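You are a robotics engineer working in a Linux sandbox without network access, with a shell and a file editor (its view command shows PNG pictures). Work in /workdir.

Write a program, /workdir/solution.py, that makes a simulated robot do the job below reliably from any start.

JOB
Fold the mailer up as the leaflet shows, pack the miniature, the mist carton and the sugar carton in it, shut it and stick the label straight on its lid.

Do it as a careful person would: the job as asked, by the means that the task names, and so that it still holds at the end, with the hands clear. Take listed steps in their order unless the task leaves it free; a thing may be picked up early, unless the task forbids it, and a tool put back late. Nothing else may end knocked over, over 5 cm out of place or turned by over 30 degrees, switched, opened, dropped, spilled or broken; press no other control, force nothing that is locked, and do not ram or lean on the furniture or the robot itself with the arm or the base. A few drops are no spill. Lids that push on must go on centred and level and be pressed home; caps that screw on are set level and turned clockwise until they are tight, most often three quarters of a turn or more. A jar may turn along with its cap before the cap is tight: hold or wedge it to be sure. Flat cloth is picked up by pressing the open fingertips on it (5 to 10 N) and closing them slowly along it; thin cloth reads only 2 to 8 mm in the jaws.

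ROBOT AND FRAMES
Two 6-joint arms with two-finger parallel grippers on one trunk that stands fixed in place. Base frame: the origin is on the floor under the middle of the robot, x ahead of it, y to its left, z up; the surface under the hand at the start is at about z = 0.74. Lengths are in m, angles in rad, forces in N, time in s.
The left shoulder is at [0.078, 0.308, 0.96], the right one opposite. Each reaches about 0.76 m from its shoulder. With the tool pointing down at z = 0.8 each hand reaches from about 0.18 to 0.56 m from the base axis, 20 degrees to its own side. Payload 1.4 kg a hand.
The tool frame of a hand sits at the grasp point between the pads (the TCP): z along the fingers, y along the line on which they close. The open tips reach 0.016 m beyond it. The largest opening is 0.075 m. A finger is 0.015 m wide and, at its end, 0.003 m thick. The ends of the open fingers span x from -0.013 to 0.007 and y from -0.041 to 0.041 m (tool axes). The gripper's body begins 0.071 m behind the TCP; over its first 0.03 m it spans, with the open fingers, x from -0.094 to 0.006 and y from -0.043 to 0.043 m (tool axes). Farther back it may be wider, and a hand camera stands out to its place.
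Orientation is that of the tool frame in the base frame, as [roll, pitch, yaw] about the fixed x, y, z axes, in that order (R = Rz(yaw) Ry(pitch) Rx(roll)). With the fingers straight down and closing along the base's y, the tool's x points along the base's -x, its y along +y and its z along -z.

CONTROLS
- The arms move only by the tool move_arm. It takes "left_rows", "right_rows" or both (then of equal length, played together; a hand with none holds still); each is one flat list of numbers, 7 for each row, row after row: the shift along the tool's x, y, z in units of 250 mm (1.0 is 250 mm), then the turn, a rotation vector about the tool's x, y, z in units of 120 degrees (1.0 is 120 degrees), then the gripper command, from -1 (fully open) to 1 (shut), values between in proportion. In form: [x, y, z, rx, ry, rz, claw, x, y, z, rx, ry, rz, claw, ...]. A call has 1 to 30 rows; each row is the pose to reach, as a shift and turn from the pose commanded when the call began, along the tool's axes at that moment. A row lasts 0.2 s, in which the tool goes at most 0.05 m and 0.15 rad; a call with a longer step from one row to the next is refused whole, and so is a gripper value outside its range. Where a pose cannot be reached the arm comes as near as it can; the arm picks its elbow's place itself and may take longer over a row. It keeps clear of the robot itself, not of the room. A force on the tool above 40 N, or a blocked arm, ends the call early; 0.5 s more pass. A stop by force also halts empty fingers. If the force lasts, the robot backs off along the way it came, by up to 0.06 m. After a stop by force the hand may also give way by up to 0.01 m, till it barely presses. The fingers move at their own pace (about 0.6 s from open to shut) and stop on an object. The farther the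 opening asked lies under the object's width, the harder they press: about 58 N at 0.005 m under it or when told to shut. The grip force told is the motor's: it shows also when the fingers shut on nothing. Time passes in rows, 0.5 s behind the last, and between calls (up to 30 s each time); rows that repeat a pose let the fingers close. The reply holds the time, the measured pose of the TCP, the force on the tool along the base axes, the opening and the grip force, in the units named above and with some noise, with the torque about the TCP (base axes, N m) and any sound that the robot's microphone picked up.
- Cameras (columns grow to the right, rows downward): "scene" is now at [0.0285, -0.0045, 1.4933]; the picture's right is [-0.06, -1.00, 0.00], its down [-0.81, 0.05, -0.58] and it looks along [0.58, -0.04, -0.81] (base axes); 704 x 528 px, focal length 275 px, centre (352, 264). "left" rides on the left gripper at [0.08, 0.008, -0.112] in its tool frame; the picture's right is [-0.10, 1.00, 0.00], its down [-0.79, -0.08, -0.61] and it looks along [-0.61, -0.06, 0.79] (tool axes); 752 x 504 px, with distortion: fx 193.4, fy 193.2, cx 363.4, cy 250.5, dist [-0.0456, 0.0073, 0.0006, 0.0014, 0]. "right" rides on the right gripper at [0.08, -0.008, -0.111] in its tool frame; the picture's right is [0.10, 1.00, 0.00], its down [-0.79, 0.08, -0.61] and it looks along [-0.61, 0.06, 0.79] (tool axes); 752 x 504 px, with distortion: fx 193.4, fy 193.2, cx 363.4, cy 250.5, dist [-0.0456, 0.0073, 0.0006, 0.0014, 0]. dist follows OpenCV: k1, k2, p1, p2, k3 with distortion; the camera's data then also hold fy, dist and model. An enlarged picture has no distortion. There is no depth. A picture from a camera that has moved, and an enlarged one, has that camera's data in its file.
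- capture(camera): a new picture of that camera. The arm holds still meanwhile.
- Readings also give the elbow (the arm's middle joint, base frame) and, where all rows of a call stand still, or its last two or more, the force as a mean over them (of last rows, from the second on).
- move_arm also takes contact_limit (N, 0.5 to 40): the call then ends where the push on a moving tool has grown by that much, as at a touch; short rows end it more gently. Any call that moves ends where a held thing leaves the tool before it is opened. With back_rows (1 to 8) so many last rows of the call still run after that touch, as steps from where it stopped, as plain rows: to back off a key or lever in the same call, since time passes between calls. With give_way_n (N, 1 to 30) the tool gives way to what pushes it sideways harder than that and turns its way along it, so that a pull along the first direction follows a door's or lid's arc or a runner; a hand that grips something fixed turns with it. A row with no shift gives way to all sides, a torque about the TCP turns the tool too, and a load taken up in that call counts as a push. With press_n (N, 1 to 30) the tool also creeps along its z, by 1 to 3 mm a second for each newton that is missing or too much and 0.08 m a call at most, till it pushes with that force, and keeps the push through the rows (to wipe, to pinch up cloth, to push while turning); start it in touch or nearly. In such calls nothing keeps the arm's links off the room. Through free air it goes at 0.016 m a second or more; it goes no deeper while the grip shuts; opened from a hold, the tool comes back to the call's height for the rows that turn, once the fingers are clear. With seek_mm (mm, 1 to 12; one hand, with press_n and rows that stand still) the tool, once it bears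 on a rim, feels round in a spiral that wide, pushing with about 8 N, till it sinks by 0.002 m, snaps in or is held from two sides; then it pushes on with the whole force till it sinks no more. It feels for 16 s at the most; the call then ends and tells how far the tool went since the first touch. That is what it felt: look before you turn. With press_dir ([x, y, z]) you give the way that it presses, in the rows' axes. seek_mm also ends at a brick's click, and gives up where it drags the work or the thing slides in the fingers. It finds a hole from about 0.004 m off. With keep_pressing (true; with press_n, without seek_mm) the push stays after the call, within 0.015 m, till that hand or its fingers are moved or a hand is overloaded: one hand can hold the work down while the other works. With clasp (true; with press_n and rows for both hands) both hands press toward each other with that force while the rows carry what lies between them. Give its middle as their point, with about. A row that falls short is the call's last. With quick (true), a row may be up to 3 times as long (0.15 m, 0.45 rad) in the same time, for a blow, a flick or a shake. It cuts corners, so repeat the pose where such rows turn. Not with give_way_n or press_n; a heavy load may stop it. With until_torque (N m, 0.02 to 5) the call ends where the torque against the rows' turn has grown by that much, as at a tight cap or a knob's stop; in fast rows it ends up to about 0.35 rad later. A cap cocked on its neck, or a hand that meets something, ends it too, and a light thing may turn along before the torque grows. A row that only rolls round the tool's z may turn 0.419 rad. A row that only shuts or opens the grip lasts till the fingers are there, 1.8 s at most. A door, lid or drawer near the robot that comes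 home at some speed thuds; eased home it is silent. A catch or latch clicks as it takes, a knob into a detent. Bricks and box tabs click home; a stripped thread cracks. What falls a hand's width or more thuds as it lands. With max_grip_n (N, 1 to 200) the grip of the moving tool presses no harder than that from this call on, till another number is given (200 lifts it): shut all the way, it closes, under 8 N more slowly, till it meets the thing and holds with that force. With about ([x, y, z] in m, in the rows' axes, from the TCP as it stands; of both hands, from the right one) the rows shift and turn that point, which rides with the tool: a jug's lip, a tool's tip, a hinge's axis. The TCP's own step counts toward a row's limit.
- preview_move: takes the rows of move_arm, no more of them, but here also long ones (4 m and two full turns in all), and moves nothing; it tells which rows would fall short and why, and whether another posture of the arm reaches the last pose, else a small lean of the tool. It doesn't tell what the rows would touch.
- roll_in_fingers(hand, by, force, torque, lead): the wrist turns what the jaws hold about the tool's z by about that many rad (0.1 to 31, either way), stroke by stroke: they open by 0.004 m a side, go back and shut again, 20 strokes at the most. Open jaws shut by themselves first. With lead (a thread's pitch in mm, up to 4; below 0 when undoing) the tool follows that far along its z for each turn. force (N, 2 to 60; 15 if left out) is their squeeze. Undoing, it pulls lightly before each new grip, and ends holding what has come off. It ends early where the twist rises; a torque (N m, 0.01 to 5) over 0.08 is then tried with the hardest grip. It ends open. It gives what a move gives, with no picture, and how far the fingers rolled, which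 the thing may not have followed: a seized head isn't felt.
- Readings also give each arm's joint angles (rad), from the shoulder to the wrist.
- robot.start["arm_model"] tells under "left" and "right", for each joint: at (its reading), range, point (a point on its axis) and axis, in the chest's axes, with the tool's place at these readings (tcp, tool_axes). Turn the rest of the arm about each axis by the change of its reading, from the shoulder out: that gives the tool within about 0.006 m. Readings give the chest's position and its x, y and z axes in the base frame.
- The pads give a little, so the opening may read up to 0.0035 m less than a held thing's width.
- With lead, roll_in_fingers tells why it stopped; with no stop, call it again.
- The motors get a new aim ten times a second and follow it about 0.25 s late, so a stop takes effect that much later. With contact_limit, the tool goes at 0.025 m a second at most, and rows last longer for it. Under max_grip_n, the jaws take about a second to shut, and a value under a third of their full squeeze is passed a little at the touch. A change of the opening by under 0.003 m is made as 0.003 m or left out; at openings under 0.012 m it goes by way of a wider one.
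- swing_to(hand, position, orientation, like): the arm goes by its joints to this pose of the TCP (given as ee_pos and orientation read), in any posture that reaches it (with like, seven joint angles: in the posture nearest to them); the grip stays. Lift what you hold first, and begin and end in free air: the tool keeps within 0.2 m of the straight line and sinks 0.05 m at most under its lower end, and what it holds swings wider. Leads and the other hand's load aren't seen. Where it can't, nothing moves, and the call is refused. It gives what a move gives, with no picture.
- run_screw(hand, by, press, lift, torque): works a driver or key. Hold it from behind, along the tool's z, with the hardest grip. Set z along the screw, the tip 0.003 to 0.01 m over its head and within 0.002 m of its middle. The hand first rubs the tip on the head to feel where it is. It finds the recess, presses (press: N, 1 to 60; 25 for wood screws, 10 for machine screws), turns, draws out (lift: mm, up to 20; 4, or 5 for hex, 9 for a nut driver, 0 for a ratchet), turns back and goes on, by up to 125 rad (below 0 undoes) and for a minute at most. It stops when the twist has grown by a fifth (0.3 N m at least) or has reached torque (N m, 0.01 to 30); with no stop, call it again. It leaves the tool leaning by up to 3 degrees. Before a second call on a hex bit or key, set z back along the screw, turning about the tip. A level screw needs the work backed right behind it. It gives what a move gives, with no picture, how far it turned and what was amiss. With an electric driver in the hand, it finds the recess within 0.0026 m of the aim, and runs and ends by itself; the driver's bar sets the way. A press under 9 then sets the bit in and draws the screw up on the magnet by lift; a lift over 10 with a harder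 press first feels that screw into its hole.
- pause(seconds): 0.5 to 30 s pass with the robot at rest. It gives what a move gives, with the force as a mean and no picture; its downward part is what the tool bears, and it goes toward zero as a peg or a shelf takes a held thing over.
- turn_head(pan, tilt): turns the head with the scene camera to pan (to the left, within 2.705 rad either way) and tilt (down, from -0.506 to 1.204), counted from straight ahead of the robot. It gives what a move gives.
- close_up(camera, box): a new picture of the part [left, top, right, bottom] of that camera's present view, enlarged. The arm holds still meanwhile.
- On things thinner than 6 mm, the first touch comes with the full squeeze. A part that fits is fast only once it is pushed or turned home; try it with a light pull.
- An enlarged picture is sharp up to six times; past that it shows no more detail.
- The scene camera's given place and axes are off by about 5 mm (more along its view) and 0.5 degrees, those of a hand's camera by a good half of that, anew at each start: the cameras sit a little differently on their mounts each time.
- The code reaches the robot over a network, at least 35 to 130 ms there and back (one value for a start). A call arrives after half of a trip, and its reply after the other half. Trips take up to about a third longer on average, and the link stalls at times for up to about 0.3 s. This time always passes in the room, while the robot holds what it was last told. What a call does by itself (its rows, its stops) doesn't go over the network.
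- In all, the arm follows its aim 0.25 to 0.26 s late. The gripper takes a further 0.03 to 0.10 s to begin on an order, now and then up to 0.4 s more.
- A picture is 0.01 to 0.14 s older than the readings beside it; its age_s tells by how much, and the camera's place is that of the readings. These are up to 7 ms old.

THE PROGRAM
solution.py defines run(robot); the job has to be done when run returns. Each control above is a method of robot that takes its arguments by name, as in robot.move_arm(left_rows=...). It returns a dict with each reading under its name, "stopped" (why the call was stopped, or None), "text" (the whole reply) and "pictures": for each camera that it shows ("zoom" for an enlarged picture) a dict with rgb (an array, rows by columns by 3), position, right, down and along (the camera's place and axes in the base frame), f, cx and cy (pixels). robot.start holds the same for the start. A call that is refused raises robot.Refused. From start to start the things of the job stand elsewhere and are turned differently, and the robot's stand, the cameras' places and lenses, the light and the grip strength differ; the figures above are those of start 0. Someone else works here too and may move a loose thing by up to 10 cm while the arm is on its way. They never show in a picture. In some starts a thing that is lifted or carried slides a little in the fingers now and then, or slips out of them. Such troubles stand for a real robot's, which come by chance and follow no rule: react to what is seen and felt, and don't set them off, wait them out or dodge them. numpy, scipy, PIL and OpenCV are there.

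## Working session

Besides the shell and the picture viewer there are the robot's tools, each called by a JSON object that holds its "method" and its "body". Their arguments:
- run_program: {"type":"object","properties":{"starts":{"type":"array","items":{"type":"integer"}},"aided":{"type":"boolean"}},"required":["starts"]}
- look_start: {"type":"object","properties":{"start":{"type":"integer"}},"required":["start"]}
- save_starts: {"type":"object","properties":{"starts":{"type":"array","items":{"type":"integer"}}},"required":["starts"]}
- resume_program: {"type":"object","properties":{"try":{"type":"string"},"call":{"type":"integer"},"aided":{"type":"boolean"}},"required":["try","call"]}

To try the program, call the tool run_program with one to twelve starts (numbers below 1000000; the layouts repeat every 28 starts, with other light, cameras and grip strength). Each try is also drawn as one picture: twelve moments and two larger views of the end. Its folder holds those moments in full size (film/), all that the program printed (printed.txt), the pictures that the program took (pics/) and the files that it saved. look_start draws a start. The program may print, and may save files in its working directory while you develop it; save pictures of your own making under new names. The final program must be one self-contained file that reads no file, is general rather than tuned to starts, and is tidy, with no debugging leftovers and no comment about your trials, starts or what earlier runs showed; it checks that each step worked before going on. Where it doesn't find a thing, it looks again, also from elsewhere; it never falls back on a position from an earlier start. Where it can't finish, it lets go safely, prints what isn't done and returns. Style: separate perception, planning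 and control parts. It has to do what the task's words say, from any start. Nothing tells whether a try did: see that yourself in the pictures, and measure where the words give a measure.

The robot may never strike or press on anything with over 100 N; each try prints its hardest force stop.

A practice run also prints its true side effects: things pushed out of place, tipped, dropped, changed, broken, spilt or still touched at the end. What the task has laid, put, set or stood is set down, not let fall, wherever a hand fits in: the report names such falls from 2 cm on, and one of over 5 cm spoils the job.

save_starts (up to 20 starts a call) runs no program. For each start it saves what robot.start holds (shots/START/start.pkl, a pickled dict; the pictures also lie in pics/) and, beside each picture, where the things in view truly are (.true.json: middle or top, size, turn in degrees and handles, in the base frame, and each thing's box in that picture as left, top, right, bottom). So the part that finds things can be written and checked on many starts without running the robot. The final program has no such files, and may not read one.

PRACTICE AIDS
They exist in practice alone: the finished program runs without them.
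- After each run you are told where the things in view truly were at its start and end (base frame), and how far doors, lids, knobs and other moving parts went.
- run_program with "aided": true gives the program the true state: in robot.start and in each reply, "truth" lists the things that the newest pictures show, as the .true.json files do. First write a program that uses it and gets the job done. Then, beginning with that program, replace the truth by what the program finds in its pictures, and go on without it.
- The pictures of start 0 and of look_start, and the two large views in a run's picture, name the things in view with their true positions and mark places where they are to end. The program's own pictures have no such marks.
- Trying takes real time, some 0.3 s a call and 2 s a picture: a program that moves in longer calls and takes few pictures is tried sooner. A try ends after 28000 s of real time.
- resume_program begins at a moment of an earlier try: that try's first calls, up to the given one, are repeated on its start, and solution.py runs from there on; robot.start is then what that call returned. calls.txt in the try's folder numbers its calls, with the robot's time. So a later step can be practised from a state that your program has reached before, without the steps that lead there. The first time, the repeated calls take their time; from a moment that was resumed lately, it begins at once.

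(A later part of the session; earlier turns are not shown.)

```bash
cd /workdir && cat src/00_head.py src/05_model.py src/20_rig.py
```

```text
"""Fold a roll-end mailer, pack three cartons in it, shut it and label it."""
import re

import cv2
import numpy as np
from scipy.ndimage import map_coordinates
from scipy.optimize import least_squares
from scipy.spatial.transform import Rotation

# ----------------------------------------------------------------------------------------------
# Geometry
# ----------------------------------------------------------------------------------------------

HANDS = ('left', 'right')
SIDE = {'left': 1., 'right': -1.}
TABLE, CARD = 0.74, 0.003


class Trouble(Exception):
    """A step could not be done."""


def vec(*values):
    return np.array(values, float)


def mm(*values):
    return np.array(values, float) / 1000


def unit(v):
    return np.asarray(v, float) / np.linalg.norm(v)


def rotv(v):
    return cv2.Rodrigues(np.asarray(v, float))[0]


def logv(R):
    return Rotation.from_matrix(R).as_rotvec()


def rx(degrees):
    return rotv([np.radians(degrees), 0, 0])


def ry(degrees):
    return rotv([0, np.radians(degrees), 0])


def rz(degrees):
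    return rotv([0, 0, np.radians(degrees)])


def wrap(degrees, period=360.):
    return (degrees + period / 2) % period - period / 2


class Frame:
    """A rigid placement; calling it carries points from its own axes into its parent's."""

    def __init__(self, p=(0, 0, 0), R=None):
        self.p = np.array(p, float)
        self.R = np.eye(3) if R is None else np.array(R, float)

    def __call__(self, points):
        return np.asarray(points, float) @ self.R.T + self.p

    def __matmul__(self, other):
        return Frame(self(other.p), self.R @ other.R)

    def inverse(self):
        return Frame(-self.R.T @ self.p, self.R.T)

    def nudged(self, x):
        """Shifted by x[:3] and turned about its own origin by x[3:6], in the parent's axes."""
        return Frame(self.p + x[:3], rotv(x[3:6]) @ self.R)

    @property
    def yaw(self):
        return np.degrees(np.arctan2(self.R[1, 0], self.R[0, 0]))


# The right half of the blank's outline in its own frame: x to the right, y toward the lid.
HALF = np.array([
    (0, -102), (5.5, -103.5), (9.5, -107.5), (11, -113), (90.5, -113), (90.5, -111.5), (107, -110.5), (132, -95.3),
    (132, -48), (160.5, -48), (160.5, -44.3), (231.5, -41), (231.5, 41), (160.5, 44.3), (160.5, 48), (132, 48),
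    (132, 95.3), (107, 110.5), (90.5, 111.5), (90.5, 114.5), (83, 114.5), (83, 116), (92, 117), (102, 120.3),
    (112, 126), (122, 133.8), (131, 142.5), (139.7, 153.5), (139.7, 176.5), (82.7, 196.5), (82.7, 203.5),
    (78, 203.5), (78, 241), (76, 250), (71, 258), (63, 263), (54, 265), (0, 265)]) / 1000
OUTLINE = np.vstack([HALF, HALF[-2:0:-1] * [-1, 1]])


def along_outline(polygon, step, shortest=0.006):
    """Points on the sides of a counter-clockwise polygon and the outward normals there."""
    points, normals = [], []
    for a, b in zip(polygon, np.roll(polygon, -1, 0)):
        length = np.linalg.norm(b - a)
        if length >= shortest:
            n = max(1, int(length / step))
            points += [[*(a + (b - a) * (k + .5) / n), 0] for k in range(n)]
            normals += [[(b - a)[1] / length, (a - b)[0] / length, 0]] * n
    return np.array(points), np.array(normals)


# ----------------------------------------------------------------------------------------------
# Arm kinematics
# ----------------------------------------------------------------------------------------------

Q_LO = vec(-2.583, -1.536, 0.035, -1.536, 0.035, -2.059)
Q_HI = vec(3.019, 2.059, 3.054, 1.536, 3.107, 2.059)
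UPPER_ARM, FOREARM, FOREARM_BEND, WRIST = 0.264, 0.2522, 0.2402, 0.0738
WRIST_TO_TCP = vec(0.044, 0., 0.1667)
TIP = 0.016
DOWN = np.diag([-1., 1., -1.])


def shoulder(hand):
    return vec(0.06, 0.3 * SIDE[hand], 0.96)


def chain(hand, q):
    """The tool's frame, and a point on and the direction of each joint's axis."""
    s = SIDE[hand]
    A = rotv([0, 0, -s * q[0]])

    def link(length, angle):
        return length * (A[:, 0] * np.sin(angle) + A[:, 2] * np.cos(angle))

    pitch = q[1] + q[2] + q[3]
    p1 = shoulder(hand) + 0.02 * A[:, 0]
    p2 = p1 + link(UPPER_ARM, q[1])
    p3 = p2 + link(FOREARM, q[1] + q[2] - FOREARM_BEND)
    p4 = p3 + link(WRIST, pitch)
    B = A @ rotv([0, pitch, 0])
    R = B @ rotv([-s * (q[4] - np.pi / 2), 0, 0]) @ rotv([0, 0, -s * q[5]])
    points = np.array([shoulder(hand), p1, p2, p3, p4, p4])
    axes = np.array([-s * A[:, 2], A[:, 1], A[:, 1], A[:, 1], -s * B[:, 0], -s * R[:, 2]])
    return Frame(p4 + R @ WRIST_TO_TCP, R), points, axes


def forward(hand, q):
    return chain(hand, q)[0]


def inverse(hand, tool):
    """Joint angles for a tool frame and the least room to a joint's end (negative: out of reach)."""
    s = SIDE[hand]
    w = tool.p - tool.R @ WRIST_TO_TCP - shoulder(hand)
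    yaw = np.arctan2(w[1], w[0])
    B = rotv([0, 0, -yaw]) @ tool.R
    pitch = np.arctan2(B[0, 2], B[2, 2]) % (2 * np.pi)
    r = np.hypot(w[0], w[1]) - 0.02 - WRIST * np.sin(pitch)
    z = w[2] - WRIST * np.cos(pitch)
    c = (r * r + z * z - UPPER_ARM ** 2 - FOREARM ** 2) / (2 * UPPER_ARM * FOREARM)
    bend = np.arccos(np.clip(c, -1, 1))
    lift = np.arctan2(r, z) - np.arctan2(FOREARM * np.sin(bend), UPPER_ARM + FOREARM * np.cos(bend))
    elbow = bend + FOREARM_BEND
    q = vec(-s * yaw, lift, elbow, pitch - lift - elbow, np.pi / 2 + s * np.arcsin(np.clip(B[1, 2], -1, 1)),
            -s * np.arctan2(B[1, 0], B[1, 1]))
    return q, min(np.min(q - Q_LO), np.min(Q_HI - q), 3 * (1 - c))


class ArmModel:
    """Where the tool and its camera truly are, given the joint angles."""

    # Standard deviations of: the arm's foot (shift, turn), five joint zeros, the camera's mount (shift, turn).
    SPREAD = vec(.012, .012, .006, .02, .02, .02, .02, .02, .04, .04, .05, .002, .002, .002, .004, .004, .004)

    def __init__(self, hand):
        self.hand = hand
        self.x = np.zeros(len(self.SPREAD))

    def foot(self, x):
        origin = shoulder(self.hand)
        return Frame(origin).nudged(x) @ Frame(-origin)

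    def tool(self, q, x=None):
        x = self.x if x is None else x
        return self.foot(x) @ forward(self.hand, q + np.r_[0, x[6:11]])

    def camera(self, q, mount, x=None):
        x = self.x if x is None else x
        return self.tool(q, x) @ mount.nudged(x[11:])

    def solve(self, tool):
        q, room = inverse(self.hand, self.foot(self.x).inverse() @ tool)
        q = q - np.r_[0, self.x[6:11]]
        return q, min(room, np.min(q - Q_LO), np.min(Q_HI - q))


# ----------------------------------------------------------------------------------------------
# The mailer and the hands as shapes
# ----------------------------------------------------------------------------------------------

def mirrored(half):
    return half + [(-x, y) for x, y in half[::-1]]


def panel_table():
    """Each panel's parent, a point of its crease, the way it runs from there, and its outline (mm, lying flat)."""
    table = {
        'floor': (None, (0, 0), (0, 1), mirrored([(93.3, -46.5), (93.3, 46.5)])),
        'front': ('floor', (0, -46.5), (0, -1),
                  mirrored([(3, -102.3), (9, -106.5), (11, -113), (90.5, -113), (90.5, -46.5)])),
        'back': ('floor', (0, 46.5), (0, 1), mirrored([(90.5, 46.5), (90.5, 113.5)])),
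        'lid': ('back', (0, 113.5), (0, 1), mirrored([(82.7, 113.5), (82.7, 203.4)])),
        'flap': ('lid', (0, 203.4), (0, 1), mirrored([(78, 203.4), (78, 241), (76, 250), (71, 258), (63, 263), (54, 265)]))}
    ear = [(90, 50), (128, 50), (132, 54), (132, 95.3), (107, 110.5), (90, 111.5)]
    for side, s in (('L', -1), ('R', 1)):
        for name, parent, crease, outline in (
                ('front ear', 'front', 90, [(x, -y) for x, y in ear[::-1]]),
                ('back ear', 'back', 90, ear),
                ('outer', 'floor', 93.3, [(93.3, -48), (160.4, -48), (160.4, 48), (93.3, 48)]),
                ('top', 'outer' + side, 160.4, [(160.4, -44.3), (167.3, -44.2), (167.3, 44.2), (160.4, 44.3)]),
                ('inner', 'top' + side, 167.3, [(167.3, -44.2), (231.5, -41), (231.5, 41), (167.3, 44.2)]),
                ('wing', 'lid', 82.4, [(82.4, 116), (92, 117), (102, 120.3), (112, 126), (122, 133.8), (131, 142.5),
                                       (139.7, 153.5), (139.7, 176.5), (82.4, 196.5)])):
            table[name + side] = (parent, (s * crease, 0), (s, 0), [(s * x, y) for x, y in outline[::s]])
    return {name: (parent, mm(*crease, 1.5), vec(*way, 0), np.array([(x, y, 1.5) for x, y in outline]) / 1000)
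            for name, (parent, crease, way, outline) in table.items()}


PANELS = panel_table()


class Mailer:
    """The floor's frame on the table and how far each crease is folded (degrees)."""

    def __init__(self, frame, angles=None):
        self.frame, self.angles = frame, {name: 0. for name in PANELS if name != 'floor'}
        self.angles.update(angles or {})

    def folded(self, **angles):
        return Mailer(self.frame, {**self.angles, **angles})

    def place(self, name):
        """What carries a panel from the flat blank's axes to where it is."""
        parent, crease, way, _ = PANELS[name]
        if parent is None:
            return self.frame
        turn = rotv(np.radians(self.angles[name]) * np.cross(way, [0, 0, 1]))
        return self.place(parent) @ Frame(crease - turn @ crease, turn)

    def outline(self, name):
        return self.place(name)(PANELS[name][3])


def lattice(low, high, step):
    axes = [np.linspace(a, b, max(2, int(np.ceil((b - a) / step)) + 1)) for a, b in zip(low, high)]
    return np.stack(np.meshgrid(*axes), -1).reshape(-1, 3)


# Height over the fingertip, the finger's two edges (tool x) and its thickness there, in mm.
FINGER = np.array([(0, -6, 4, 2.5), (4, -11, 6, 3), (16, -22, 6, 4.5), (28, -34, 6, 6), (48, -58, 6, 14), (60, -78, 6, 19),
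                   (68, -98, 6, 22), (86, -98, 6, 22)]) / 1000


def hand_points(width):
    """Points on a hand in its tool frame: the fingers, and the rest of it."""
    fingers = []
    for up in np.r_[0:0.03:0.004, 0.03:0.087:0.008]:
        a, b, thick = (np.interp(up, FINGER[:, 0], FINGER[:, k]) for k in (1, 2, 3))
        fingers += [(x, s * (width / 2 + t), TIP - up) for x in np.linspace(a, b, 3 + int((b - a) / 0.012))
                    for s in (-1, 1) for t in (0, thick)]
    motor = [(-0.044 + 0.03 * np.cos(a), 0.03 * np.sin(a), z) for a in np.arange(0, 6.2, 0.52) for z in np.arange(-0.2, -0.095, 0.015)]
    rest = [lattice(mm(-94, -43, -100), mm(6, 43, -71), 0.014), motor, lattice(mm(62, -26, -140), mm(104, 26, -100), 0.014),
            np.linspace(mm(-15, 0, -135), mm(75, 0, -125), 8)]
    return np.array(fingers), np.vstack(rest)


# ----------------------------------------------------------------------------------------------
# Control
# ----------------------------------------------------------------------------------------------

OPEN = 0.075
FRICTION = vec(.0055, .016, .013, .008, .009, .008)     # how far each joint stays behind its command, rad
BACKLASH = vec(.003, .0007, .0007, .0009, .0026, .002)
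STIFFNESS = vec(80., 80., 80., 10., 10., 10.)           # N m / rad


class Aim:
    """A tool frame to be reached, the jaws' opening there and the force to put on what it touches."""

    def __init__(self, frame, width, push=(0, 0, 0)):
        self.frame, self.width, self.push = frame, width, np.array(push, float)

    def toward(self, other, s):
        a, b = self.frame, other.frame
        frame = Frame(a.p + s * (b.p - a.p), a.R @ rotv(s * logv(a.R.T @ b.R)))
        return Aim(frame, self.width + s * (other.width - self.width), self.push + s * (other.push - self.push))

    def carried(self, frame):
        return Aim(frame @ self.frame, self.width, frame.R @ self.push)

    def pushing(self, push):
        return Aim(self.frame, self.width, push)

    def shifted(self, shift):
        return Aim(Frame(self.frame.p + shift, self.frame.R), self.width, self.push)

    def tilted(self, degrees):
        """Turned about the x axis through the fingertips."""
        tips = self.frame(vec(0, 0, TIP))
        return self.carried(Frame(tips, rx(degrees)) @ Frame(-tips)).pushing(self.push)

    def opened(self, width):
        return Aim(self.frame, width / 1000, self.push)

    def mirrored(self):
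        flip = vec(-1, 1, 1)
        return Aim(Frame(flip * self.frame.p, flip[:, None] * self.frame.R * vec(1, -1, 1)), self.width, flip * self.push)


class Arm:
    """One arm's state: what it was told, and what that takes to overcome friction."""

    def __init__(self, hand, reply):
        self.hand, self.model = hand, ArmModel(hand)
        self.read(reply)
        self.lash = np.zeros(6)
        self.restart(Aim(self.reading, self.width))

    def read(self, reply):
        angles = reply[self.hand + '_orientation']
        self.reading = Frame(reply[self.hand + '_ee_pos'], Rotation.from_euler('xyz', angles).as_matrix())
        self.q = inverse(self.hand, self.reading)[0]
        self.width = reply[self.hand + '_gripper_width']
        self.force = vec(*reply[self.hand + '_contact_force'])

    def restart(self, command):
        self.command, self.goal, self.lead = command, self.q, np.zeros(6)
        self.aim = Aim(self.tool, command.width)

    @property
    def true_q(self):
        return self.q - self.lash

    @property
    def tool(self):
        return self.model.tool(self.true_q)

    @property
    def load(self):
        """The force that the fingertips put on what they touch, from how far the joints are bent."""
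        tool, points, axes = chain(self.hand, self.q)
        levers = np.cross(axes, tool(vec(0, 0, TIP)) - points) / (STIFFNESS * FRICTION)[:, None]
        bent = (inverse(self.hand, self.command.frame)[0] - self.q) / FRICTION
        return np.linalg.lstsq(levers, bent, rcond=None)[0]

    @property
    def lag(self):
        """How far the fingertips are from their aim."""
        return self.aim.frame(vec(0, 0, TIP)) - self.tool(vec(0, 0, TIP))

    @property
    def lacking(self):
        """The further push that would bring the fingertips to their aim."""
        tool, points, axes = chain(self.hand, self.q)
        levers = np.cross(axes, tool(vec(0, 0, TIP)) - points)
        return np.linalg.solve(levers.T @ (levers / STIFFNESS[:, None]), self.lag)

    def refit(self, sights):
        fit_arm(self.model, sights)
        self.aim = Aim(self.model.tool(self.goal), self.aim.width)

    def advance(self, aim):
        """Carry the plan on to an aim; gives what the motors have to be told for it."""
        goal, _ = self.model.solve(aim.frame)
        limit = np.maximum(FRICTION, np.abs(self.lead) - np.abs(goal - self.goal))
        self.lead = np.clip(self.lead + 3 * (goal - self.goal), -limit, limit)
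        self.lash = np.clip(self.lash + (goal - self.goal), -BACKLASH, BACKLASH)
        self.goal, self.aim = goal, aim
        tool, points, axes = chain(self.hand, goal)
        give = np.cross(axes, tool(vec(0, 0, TIP)) - points) @ aim.push / STIFFNESS
        return Aim(forward(self.hand, np.clip(goal + self.lead + self.lash + give, Q_LO + 0.01, Q_HI - 0.01)), aim.width)

    def rows(self, commands):
        """move_arm's rows for these commands."""
        rows, origin = [], self.command.frame.inverse()
        for command in commands:
            step = origin @ command.frame
            rows += [*(step.p / 0.25), *(logv(step.R) / np.radians(120)), np.clip(1 - 2 * command.width / OPEN, -1, 1)]
        self.command = commands[-1]
        return [float(v) for v in rows]


def cut(here, plans, shift, turn, jaw):
    """Cut the hands' lists of aims into steps of limited size; the k-th aims of both are reached together."""
    paths = {hand: [] for hand in plans}
    for k in range(max(map(len, plans.values()))):
        there = {hand: plan[k] if k < len(plan) and plan[k] else here[hand] for hand, plan in plans.items()}
        count = 1
        for hand in plans:
            step = here[hand].frame.inverse() @ there[hand].frame
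            count = max(count, np.linalg.norm(step.p) / shift, np.linalg.norm(logv(step.R)) / turn,
                        abs(there[hand].width - here[hand].width) / jaw,
                        np.linalg.norm(there[hand].push - here[hand].push) / 2.5)
        count = int(np.ceil(count - 1e-6))
        for hand in plans:
            paths[hand] += [here[hand].toward(there[hand], (i + 1) / count) for i in range(count)]
        here = there
    return paths


class Rig:
    """The robot, moved and read in the table's frame."""

    def __init__(self, robot):
        self.robot, self.reply = robot, robot.start
        self.arms = {hand: Arm(hand, robot.start) for hand in HANDS}
        self.eye_error = Frame()
        self.overview = None
        self.clicks = 0

    def take(self, reply):
        self.reply = reply
        self.clicks += 'click' in reply['text'].partition('heard')[2]
        for arm in self.arms.values():
            arm.read(reply)

    def move(self, speed=0.12, options=None, **plans):
        """Take the hands through their lists of aims. A stop drops both hands' pushes, which are taken up again."""
        for _ in range(8):
            paths = cut({hand: self.arms[hand].aim for hand in plans}, plans, 0.2 * speed, min(0.12, 0.04 + 0.6 * speed), 0.026)
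            for hand, path in paths.items():
                rooms = [self.arms[hand].model.solve(aim.frame)[1] for aim in path]
                if min(rooms) < 0:
                    raise Trouble(f'the {hand} hand cannot reach {np.round(path[np.argmin(rooms)].frame.p, 3)}')
            pressing = {hand: [arm.aim] for hand, arm in self.arms.items() if hand not in plans and arm.aim.push.any()}
            plans = self.play(paths, options or {})
            if not plans:
                return
            if 'left the tool' not in self.reply['stopped']:
                break
            if pressing:
                self.move(0.06, **pressing)
        raise Trouble(f"a move was stopped ({self.reply['stopped']})")

    def play(self, paths, options):
        """Send the rows for these paths; gives what a stop has left of them."""
        commands = {hand: [self.arms[hand].advance(aim) for aim in path] for hand, path in paths.items()}
        commands = cut({hand: self.arms[hand].command for hand in paths}, commands, 0.049, 0.148, OPEN)
        count = len(next(iter(commands.values())))
        for first in range(0, count, 30):
            told = {hand: self.arms[hand].command for hand in paths}
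            rows = {hand + '_rows': self.arms[hand].rows(part[first:first + 30]) for hand, part in commands.items()}
            verdict = self.robot.preview_move(**rows)['text']
            if 'fall short' in verdict:
                for hand in paths:
                    self.arms[hand].restart(told[hand])
                raise Trouble(verdict)
            self.take(self.robot.move_arm(**rows, **options))
            if self.reply['stopped']:
                row = re.search(r'row (\d+)', self.reply['stopped'])
                done = min(first + (int(row[1]) - 1 if row else 0), count - 1)
                for hand, arm in self.arms.items():
                    arm.restart(Aim(arm.reading, (commands[hand][done] if hand in paths else arm.command).width))
                return {hand: path[done * len(path) // count:] for hand, path in paths.items()}
        return None

    def settle(self, *hands, tolerance=0.0012, tries=2):
        """Take out what friction has left between a free hand and its aim."""
        for _ in range(tries):
            off = [h for h in hands if np.linalg.norm(self.arms[h].tool.p - self.arms[h].aim.frame.p) > tolerance]
            if not off:
                return
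            for hand in off:
                arm = self.arms[hand]
                error = arm.goal - arm.true_q
                reverse = (error * arm.lead < 0) & (np.abs(error) > 0.002)
                arm.lead = np.where(reverse, np.sign(error) * 0.85 * FRICTION, arm.lead + error)
            self.play({hand: [self.arms[hand].aim] for hand in off}, {})

    def look(self, point=None, size=None):
        """A picture from the head camera: all of it, or enlarged to show size (m, top to bottom) round a point."""
        if point is None:
            view = self.overview = View(self.robot.capture(camera='scene')['pictures']['scene'])
        else:
            whole = self.overview
            radius = max(size / 2 * whole.f[0] / ((point - whole.frame.p) @ whole.frame.R[:, 2]), 30) * vec(4 / 3, 1)
            radius = np.minimum(radius, whole.size / 2)
            middle = np.clip(whole.project(point), radius, whole.size - radius)
            box = [int(round(v)) for v in (*(middle - radius), *(middle + radius))]
            view = View(self.robot.close_up(camera='scene', box=box)['pictures']['zoom'])
        view.frame = self.eye_error @ view.frame
        return view

    def hand_view(self, hand):
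        """A picture from a hand's camera, and that camera's mount on the tool."""
        arm = self.arms[hand]
        view = View(self.robot.capture(camera=hand)['pictures'][hand])
        mount = arm.reading.inverse() @ view.frame
        view.frame = arm.model.camera(arm.true_q, mount)
        return view, mount
```

```bash
cd /workdir && cat src/10_see.py src/25_poses.py src/28_hand.py src/30_job.py src/35_slide.py
```

```text
# ----------------------------------------------------------------------------------------------
# Perception
# ----------------------------------------------------------------------------------------------

class View:
    """A picture and the frame (right, down, along) of the camera that took it."""

    def __init__(self, picture):
        self.rgb = np.ascontiguousarray(picture['rgb'])
        axes = np.array([picture['right'], picture['down'], picture['along']], float).T
        self.frame = Frame(picture['position'], Rotation.from_matrix(axes).as_matrix())
        self.f = vec(picture['f'], picture.get('fy', picture['f']))
        self.centre = vec(picture['cx'], picture['cy'])
        self.dist = picture.get('dist')
        self.size = vec(self.rgb.shape[1], self.rgb.shape[0])
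        smooth = cv2.GaussianBlur(self.rgb.astype(np.float32), (0, 0), 0.8) + 4
        self.log = np.log(smooth)
        self.light = smooth.mean(2)
        self.brown = self.log @ np.float32([1, -0.7, -0.3])

    def project(self, points, frame=None):
        frame = frame or self.frame
        d = (np.asarray(points) - frame.p) @ frame.R
        depth = np.maximum(d[..., 2], 1e-3)
        x, y = d[..., 0] / depth, d[..., 1] / depth
        if self.dist is not None:
            k1, k2, p1, p2, _ = self.dist
            r2 = np.minimum(x * x + y * y, 9.)
            s = 1 + k1 * r2 + k2 * r2 * r2
            x, y = x * s + 2 * p1 * x * y + p2 * (r2 + 2 * x * x), y * s + p1 * (r2 + 2 * y * y) + 2 * p2 * x * y
        return np.stack([x, y], -1) * self.f + self.centre

    def shows(self, pixels, border=5):
        return np.all((pixels > border) & (pixels < self.size - border), -1)

    def sample(self, image, pixels):
        return map_coordinates(image, [pixels[..., 1], pixels[..., 0]], order=1, mode='nearest')

    def rectified(self, image, plane, xs, ys):
        """The image as it lies on a plane's x-y grid (rows follow ys), and where the picture covers it."""
        grid = np.stack([*np.meshgrid(xs, ys), np.zeros((len(ys), len(xs)))], -1)
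        pixels = self.project(plane(grid)).astype(np.float32)
        return cv2.remap(image, pixels[..., 0], pixels[..., 1], cv2.INTER_LINEAR), self.shows(pixels, 1)


class Edges:
    """Places in a picture where the card ends, searched for across the expected outline."""

    def __init__(self, view, frame, points, normals, reach):
        pixels = view.project(points, frame)
        tangent = view.project(points + 1e-4 * np.cross([0, 0, 1], normals), frame) - pixels
        across = tangent[:, ::-1] * [1, -1] / np.maximum(np.linalg.norm(tangent, axis=1), 1e-9)[:, None]
        across *= np.sign(np.sum(across * (view.project(points + 1e-4 * normals, frame) - pixels), 1))[:, None]
        steps = np.arange(-reach - 2, reach + 2.1, 0.5)
        probes = pixels[:, None] + steps[None, :, None] * across[:, None]
        brown, light = view.sample(view.brown, probes), view.sample(view.light, probes)
        drop = sum(brown[:, k:k - 8] - brown[:, 8 - k:len(steps) - k] for k in range(3)) / 3
        drop[(light[:, :-8] < 50) | (light[:, 8:] < 60)] = 0
        ahead = (points - frame.p) @ frame.R[:, 2] > 0.35 * np.linalg.norm(points - frame.p, axis=1)
        self.keep = ahead & view.shows(pixels) & (drop.max(1) > 0.05)
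        self.view, self.points, self.across = view, points[self.keep], across[self.keep]
        self.found = (pixels + steps[4:-4][drop.argmax(1)][:, None] * across)[self.keep]

    def misfit(self, frame):
        return np.sum((self.view.project(self.points, frame) - self.found) * self.across, 1)


def blank_edges(view, frame, blank, reach):
    points, normals = along_outline(OUTLINE, 0.004)
    points, normals = blank(points), normals @ blank.R.T
    facing = np.sum((frame.p - points) * normals, 1) > 0
    points[:, 2] = np.where(facing, TABLE + CARD / 2, TABLE + CARD)
    return Edges(view, frame, points, normals, reach)


def fit_camera(view, frame, blank, reaches, free=np.eye(6), spread=(.03, .2)):
    """Move a camera's frame (along the given freedoms) till the blank's outline lies on its edges."""
    x = np.zeros(free.shape[1])
    weight = 1 / np.repeat(spread, 3)
    for reach in reaches:
        edges = blank_edges(view, frame.nudged(free @ x), blank, reach)
        x = least_squares(lambda v: np.r_[edges.misfit(frame.nudged(free @ v)), weight * (free @ v)], x,
                          loss='cauchy', f_scale=max(0.7, reach / 5), x_scale=0.01, xtol=1e-4, ftol=1e-4).x
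    frame = frame.nudged(free @ x)
    return frame, edges, int(np.sum(np.abs(edges.misfit(frame)) < 1.2))


def search_blank(view):
    """The blank's rough place and turn, by trying its outline everywhere on the table."""
    cell = 0.005
    xs, ys = np.arange(-0.15, 1.0, cell), np.arange(-0.7, 0.7, cell)
    plane = Frame([0, 0, TABLE + CARD])
    brown, seen = view.rectified(view.brown, plane, xs, ys)
    light, _ = view.rectified(view.light, plane, xs, ys)
    brown = cv2.GaussianBlur(brown, (0, 0), 1.2)
    slopes = np.dstack(np.gradient(brown)[::-1])
    slopes /= np.linalg.norm(slopes, axis=2, keepdims=True) + 0.01
    slopes *= cv2.erode((seen & (light > 55)).astype(np.uint8), np.ones((3, 3)))[..., None]
    points, normals = along_outline(OUTLINE, 0.004)
    half, best = 60, (-np.inf, None)
    for yaw in range(0, 360, 3):
        template = np.zeros((2 * half + 1, 2 * half + 1, 2), np.float32)
        cells = np.round(points @ rz(yaw).T / cell).astype(int) + half
        np.add.at(template, (cells[:, 1], cells[:, 0]), -(normals @ rz(yaw).T)[:, :2])
        _, score, _, (i, j) = cv2.minMaxLoc(cv2.matchTemplate(slopes.astype(np.float32), template, cv2.TM_CCORR))
        if score > best[0]:
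            best = (score, Frame([xs[i + half], ys[j + half], TABLE], rz(yaw)))
    return best[1], best[0] / len(points)


def fit_blank(view, blank, reaches=(14, 8, 5, 3)):
    """The blank's frame, refined by sliding and turning it on the table."""
    frame, _, hits = fit_camera(view, view.frame, blank, reaches, np.eye(6)[:, [0, 1, 5]])
    return view.frame @ frame.inverse() @ blank, hits


def fit_arm(model, sights):
    """Set an arm's model so that all of its camera's sights of the blank agree."""
    def misfit(x):
        parts = [0.5 * edges.misfit(model.camera(q, mount, x)) for q, mount, edges in sights]
        parts = [e / np.sqrt(1 + np.abs(e) / 3) * np.sqrt(40 / len(e)) for e in parts]
        return np.concatenate(parts + [x / model.SPREAD])

    model.x = least_squares(misfit, model.x, x_scale=model.SPREAD, xtol=1e-4, ftol=1e-4).x


# ----------------------------------------------------------------------------------------------
# Planning: poses. All are written for the right hand in the mailer's frame (mm, degrees); the
# left hand takes their mirror image.
# ----------------------------------------------------------------------------------------------

OUT, BACK, UP = np.eye(3)


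def sin(degrees):
    return np.sin(np.radians(degrees))


def cos(degrees):
    return np.cos(np.radians(degrees))


def steps(first, last, step):
    """Values from behind first up to last, about step apart."""
    return np.linspace(first, last, int(np.ceil(abs(last - first) / step)) + 1)[1:]


def pose(at, lean=(0, 0), camera=90, width=0., push=(0, 0, 0), finger=None):
    """Fingertips at a place, pointing down with a lean (inward, backward).

    camera: where the hand's camera stands, from outward (0) over the front (90) to inward (180).
    finger: if given, the place is that of the fingertip which lies this way."""
    z = unit([-np.tan(np.radians(lean[0])), np.tan(np.radians(lean[1])), -1])
    y = unit(np.cross(z, [cos(camera), -sin(camera), 0]))
    R = np.array([np.cross(y, z), y, z]).T
    aside = 0 if finger is None else np.sign(y @ finger) * (width / 2 + 1.5) / 1000
    return Aim(Frame(mm(*at) - R @ vec(0, aside, TIP), R), width / 1000, push)


def on(panel, point, **angles):
    """Where a point of the flat blank gets to when creases are folded."""
    return Mailer(Frame(), angles).place(panel)(mm(*point)) * 1000


def turning(panel, first, last):
    """What carries a thing along with a wall from one angle to another."""
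    return Mailer(Frame(), {panel: last}).place(panel) @ Mailer(Frame(), {panel: first}).place(panel).inverse()


class Sweep:
    """One open finger that takes a flat panel by its edge and swings it over its crease."""

    def __init__(self, crease, way, length, torque, lean, camera, width):
        self.crease, self.way, self.length, self.torque = vec(*crease, 1.5), way, length, torque
        self.lean, self.camera, self.width = lean, camera, width
        self.tilt = abs(vec(*lean, 0) @ way)

    def at(self, angle, overlap, squeeze=0., press=1., clear=0., up=0.):
        """The fingertip overlaps the edge, squeezes toward the crease (N) and pushes press times what the crease takes."""
        along, across = self.way * cos(angle) + UP * sin(angle), UP * cos(angle) - self.way * sin(angle)
        if angle + self.tilt < 90:
            shaft, face = self.way * sin(self.tilt) + UP * cos(self.tilt), self.way * cos(self.tilt) - UP * sin(self.tilt)
            lever, place = self.length, self.length * along - 1.5 * across - overlap * shaft + 1.5 * face
        else:
            lever, place = self.length - overlap, (self.length - overlap) * along - 3 * across
        push = press * self.torque / lever * across - squeeze * along
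        lean = max(self.lean[0], np.interp(angle, (100, 160), (0, 25))), self.lean[1]
        return pose(self.crease + place + clear * self.way + up * UP, lean, self.camera, self.width, push, self.way)


FRONT_EAR = Sweep((90, -76), OUT, 42, 50, (8, 0), 90, 40)
BACK_EAR = Sweep((90, 76), OUT, 42, 50, (8, 0), 90, 40)
FRONT_WALL = Sweep((45, -46.5), -BACK, 66.5, 170, (25, 30), 0, 30)


def under_front_ear(x=120, z=0.5, width=30):
    return pose((x, -80, z), (55, 0), 90, width, finger=-UP)


def on_front_ear(angle, width=0, up=0, wall=90):
    return pose(on('front earR', (115, -88.5, 1.5), front=wall, **{'front earR': angle}) + up * UP, (0, 0), min(180 - angle, 160), width)


def on_front_wall(z=42, width=0, down=0, y=-46.5):
    return pose((55, y, z), (25, 0), 0, width, -down * UP)


def on_box_front(width=0, up=0, down=0):
    return pose((45 + 0.3 * up, -46.5, 46 + up), (42, 0), 0, width, -down * UP)


def on_back_ear(wall, lean, width=0, up=0, down=0):
    grip = on('back earR', (121, 88.5, 1.5), back=wall, **{'back earR': 90})
    return pose(grip + 13 * vec(0, sin(lean), -cos(lean)) + up * UP, (0, lean), 90, width, -down * UP)


def against_lid(angle, clear=0):
    return pose(on('flap', (10, 245, 6 + clear), back=90, lid=angle), (45, 15 - angle / 3), 20, push=(clear == 0) * vec(0, cos(angle), sin(angle)))


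def under_side(x, z):
    return pose((x, 5, z), (50, 0))


def behind_side(angle):
    """The inner fingertip behind the side's flat strip, which stands at that angle."""
    lean = np.interp(angle, (30, 90), (50, 30)), np.interp(angle, (0, 90), (0, 15))
    return pose(on('outerR', (205, -5, -2), outerR=angle), lean, 90, np.interp(angle, (45, 90), (0, 58)), vec(-sin(angle), 0, cos(angle)), -OUT)


def over_side(angle):
    """The inner fingertip on the inner wall, rolled over by that angle, the other behind the outer wall."""
    place = on('innerR', (212, -5, -1.5), outerR=90, topR=angle / 2, innerR=angle / 2) - np.interp(angle, (105, 160), (0, 8)) * UP
    lean = np.interp(angle, (0, 90, 150), (30, 20, 0)), np.interp(angle, (0, 25), (15, 20))
    width = np.interp(angle, (90, 120, 150, 170), (58, 50, 35, 20))
    return pose(place, lean, 90, width, 1.2 * vec(-cos(angle), 0, -sin(angle)) * (angle < 100) - 1.5 * UP * (angle >= 100), -OUT)


def astride_side(width, z=14, push=(0, 0, 0), y=-5):
    return pose((90, y, z), (0, 20), 90, width, push)


def behind_wing(angle, lid, clear=0., press=1.):
    """The front fingertip on the wing's outer face; from 100 degrees on, the rear one closes in behind the lid."""
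    place = on('wingR', (124, 163, -2 - clear), back=90, lid=lid, wingR=angle)
    width = min(70, 42 * sin(angle) + 2 + np.interp(angle, (100, 140, 170), (20, 3, -1.5))) if angle > 90 else 70
    push = press * (angle < 125) * 1.3 * vec(-sin(angle), -cos(angle), 0)
    return pose(place, (58, 0), 0, width, push, -BACK).tilted(-8)


def on_flap(angle, lid, width=0., clear=0., skew=0.):
    """The jaws round the flap's corner."""
    place = on('flap', (50 + 0.77 * clear, 230 + 0.64 * clear, 1.5), back=90, lid=lid, flap=angle)
    return pose(place, (50, 0), 0, width).tilted(lid + angle + skew)


def on_side_top(x, up=0, down=0):
    return pose((x, -5, 74 + up), (54, 0), 0, 36, -down * UP)


def over_flap(flap, lid, clear=0.):
    """The front fingertip on the flap's outer face, the rear one closing in on the lid."""
    lean = np.interp(lid, (-20, 42), (24, 6))
    front = on('flap', (25, 241, -1.5 - clear), back=90, lid=lid, flap=flap)
    across, outer = vec(0, cos(lean), sin(lean)), vec(0, cos(lid), sin(lid))
    span = (on('lid', (25, 150, -1.5), back=90, lid=lid) - front) @ outer / (across @ outer)
    normal = np.clip((flap - 55) / 40, 0, 1) * 4 * (clear == 0)
    along = (np.clip((lid + 20) / 40, 0, 1) * 150 * (clear == 0) - normal * (38 + 90 * cos(flap))) / (90 * sin(flap))
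    push = normal * -vec(0, cos(lid + flap), sin(lid + flap)) + along * vec(0, -sin(lid + flap), cos(lid + flap))
    return pose(front, (12, lean), 0, min(72, span - 3 + np.interp(flap, (85, 114), (12, 0))), push, -BACK)


def on_lid(lid, lean, width, force, back=0.):
    """The rear fingertip on the lid."""
    place = on('lid', (25, 163, -1), back=90, lid=lid)
    return pose(place, (12, lean), 0, width, back * BACK - force * UP, BACK)


class Hand:
    """One hand at work on the mailer: takes the right hand's poses in the mailer's frame."""

    def __init__(self, job, name):
        self.job, self.name, self.rig, self.arm = job, name, job.rig, job.rig.arms[name]
        self.side = name[0].upper()

    @property
    def other(self):
        return self.job.hands[HANDS[self.name == 'left']]

    def placed(self, aim, frame=None):
        return (aim.mirrored() if self.name == 'left' else aim).carried(frame or self.job.box.frame)

    def local(self, aim):
        aim = aim.carried(self.job.box.frame.inverse())
        return aim.mirrored() if self.name == 'left' else aim

    @property
    def aim(self):
        return self.local(self.arm.aim)

    def go(self, *aims, speed=0.12, **options):
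        self.rig.move(speed, options, **{self.name: [self.placed(aim) for aim in aims]})

    def follow(self, aims, most, speed=0.05):
        """Go from aim to aim against what resists, adding the push (up to most, N) that the last one lacked."""
        extra = np.zeros(3)
        for aim in map(self.placed, aims):
            self.rig.move(speed, **{self.name: [aim.pushing(aim.push + extra)]})
            extra = extra + 0.8 * self.arm.lacking
            extra *= min(1., most / max(np.linalg.norm(extra), 1e-6))
            self.job.trace(self)

    @property
    def tips(self):
        """Where the fingertips are (mm)."""
        return self.local(Aim(self.arm.tool, 0.)).frame(vec(0, 0, TIP)) * 1000

    def settle(self):
        self.rig.settle(self.name)

    def rise(self, height, width=None):
        """Take the push off and go straight up till the fingertips are that high."""
        aim = self.aim.pushing((0, 0, 0))
        aim = aim if width is None else aim.opened(width)
        self.go(aim, speed=0.06)
        self.go(aim.shifted(UP * max(0, height / 1000 - aim.frame(vec(0, 0, TIP))[2])))

    def press(self, place, lean, force, height=110):
        """Hold the blank down with the shut fingertips."""
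        self.rise(height)
        self.go(pose((*place, height), lean), pose((*place, 15), lean), speed=0.18)
        self.go(pose((*place, 3), lean), pose((*place, 3), lean, push=-force * UP), speed=0.04)


# ----------------------------------------------------------------------------------------------
# The job
# ----------------------------------------------------------------------------------------------

def parked(hand):
    return Aim(Frame([0.24, 0.52 * SIDE[hand], 1.0], DOWN), OPEN)


def find_blank(rig):
    blank, score = search_blank(rig.look())
    if score < 0.3:
        raise Trouble('the blank is not in sight')
    view = rig.look(blank(mm(0, 60, 0)), 0.46)
    return fit_blank(view, blank)[0], view


def calibrate(rig, blank, hand):
    """Look at the flat blank from several postures and fit the arm's errors."""
    arm, s = rig.arms[hand], SIDE[hand]
    middle = vec(blank.p[0], blank.p[1], TABLE)
    # place (ahead, outward, up), lean to the side, lean ahead, roll
    stations = [((0, 80, 160), 0, 0, 0), ((30, 60, 130), 10, 0, -70), ((40, 130, 120), 40, 10, -20), ((-40, 140, 110), 45, 30, 50),
                ((-40, 30, 130), 5, 30, 0), ((-20, -20, 130), 20, 10, 70), ((20, -30, 130), 0, 5, 100), ((-20, 110, 120), -15, -10, 40),
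                ((-50, 90, 110), 0, 0, -80)]
    sights = []
    for place, side, ahead, roll in stations:
        aim = Aim(Frame(middle + mm(*place) * [1, s, 1], rx(-s * side) @ ry(-ahead) @ rz(-s * roll) @ DOWN), OPEN)
        if arm.model.solve(aim.frame)[1] < 0.05:
            print('skip', hand, place)
            continue
        rig.move(speed=0.18, **{hand: [aim]})
        view, mount = rig.hand_view(hand)
        starts = [np.zeros(6)] if len(sights) > 1 else [np.r_[0, 0, 0, v] for v in np.r_[np.zeros((1, 3)), 0.07 * np.eye(3), -0.07 * np.eye(3)]]
        reaches = (16, 10, 6, 4, 3) if len(sights) > 1 else (25, 16, 10, 6, 4, 3)
        frame, edges, hits = max((fit_camera(view, view.frame.nudged(x), blank, reaches) for x in starts), key=lambda fit: fit[2])
        if hits > 90:
            sights.append((arm.true_q, mount, edges))
            arm.refit(sights)
        print(hand, hits, len(edges.points), np.round((frame.p - view.frame.p) * 1000, 1), np.round(np.degrees(logv(frame.R @ view.frame.R.T)), 1))
    print(hand, [round(float(np.median(np.abs(e.misfit(arm.model.camera(q, m))))), 2) for q, m, e in sights], np.round(arm.model.x * 1000, 1))
    rig.move(speed=0.2, **{hand: [parked(hand)]})


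def slide(hand, target, place=(20, 0), camera=90, force=8.):
    """Press the open fingertips on the floor and drag the blank to another place."""
    start = hand.job.box.frame
    touch = pose((*place, 3), (0, 0), camera, 70)
    hand.rise(110)
    hand.go(touch.shifted(0.11 * UP), touch.shifted(0.015 * UP), speed=0.18)
    hand.go(touch, touch.pushing(-force * UP), speed=0.04)
    first, last = (hand.placed(touch, frame) for frame in (start, target))
    way = last.frame.p - first.frame.p
    drag = 0.35 * force * way / max(np.linalg.norm(way), 0.01) - force * UP
    hand.rig.move(0.07, **{hand.name: [first.toward(last, 0.05).pushing(drag), last.pushing(drag)]})
    hand.job.box = Mailer(target, hand.job.box.angles)
    hand.rise(110)
```

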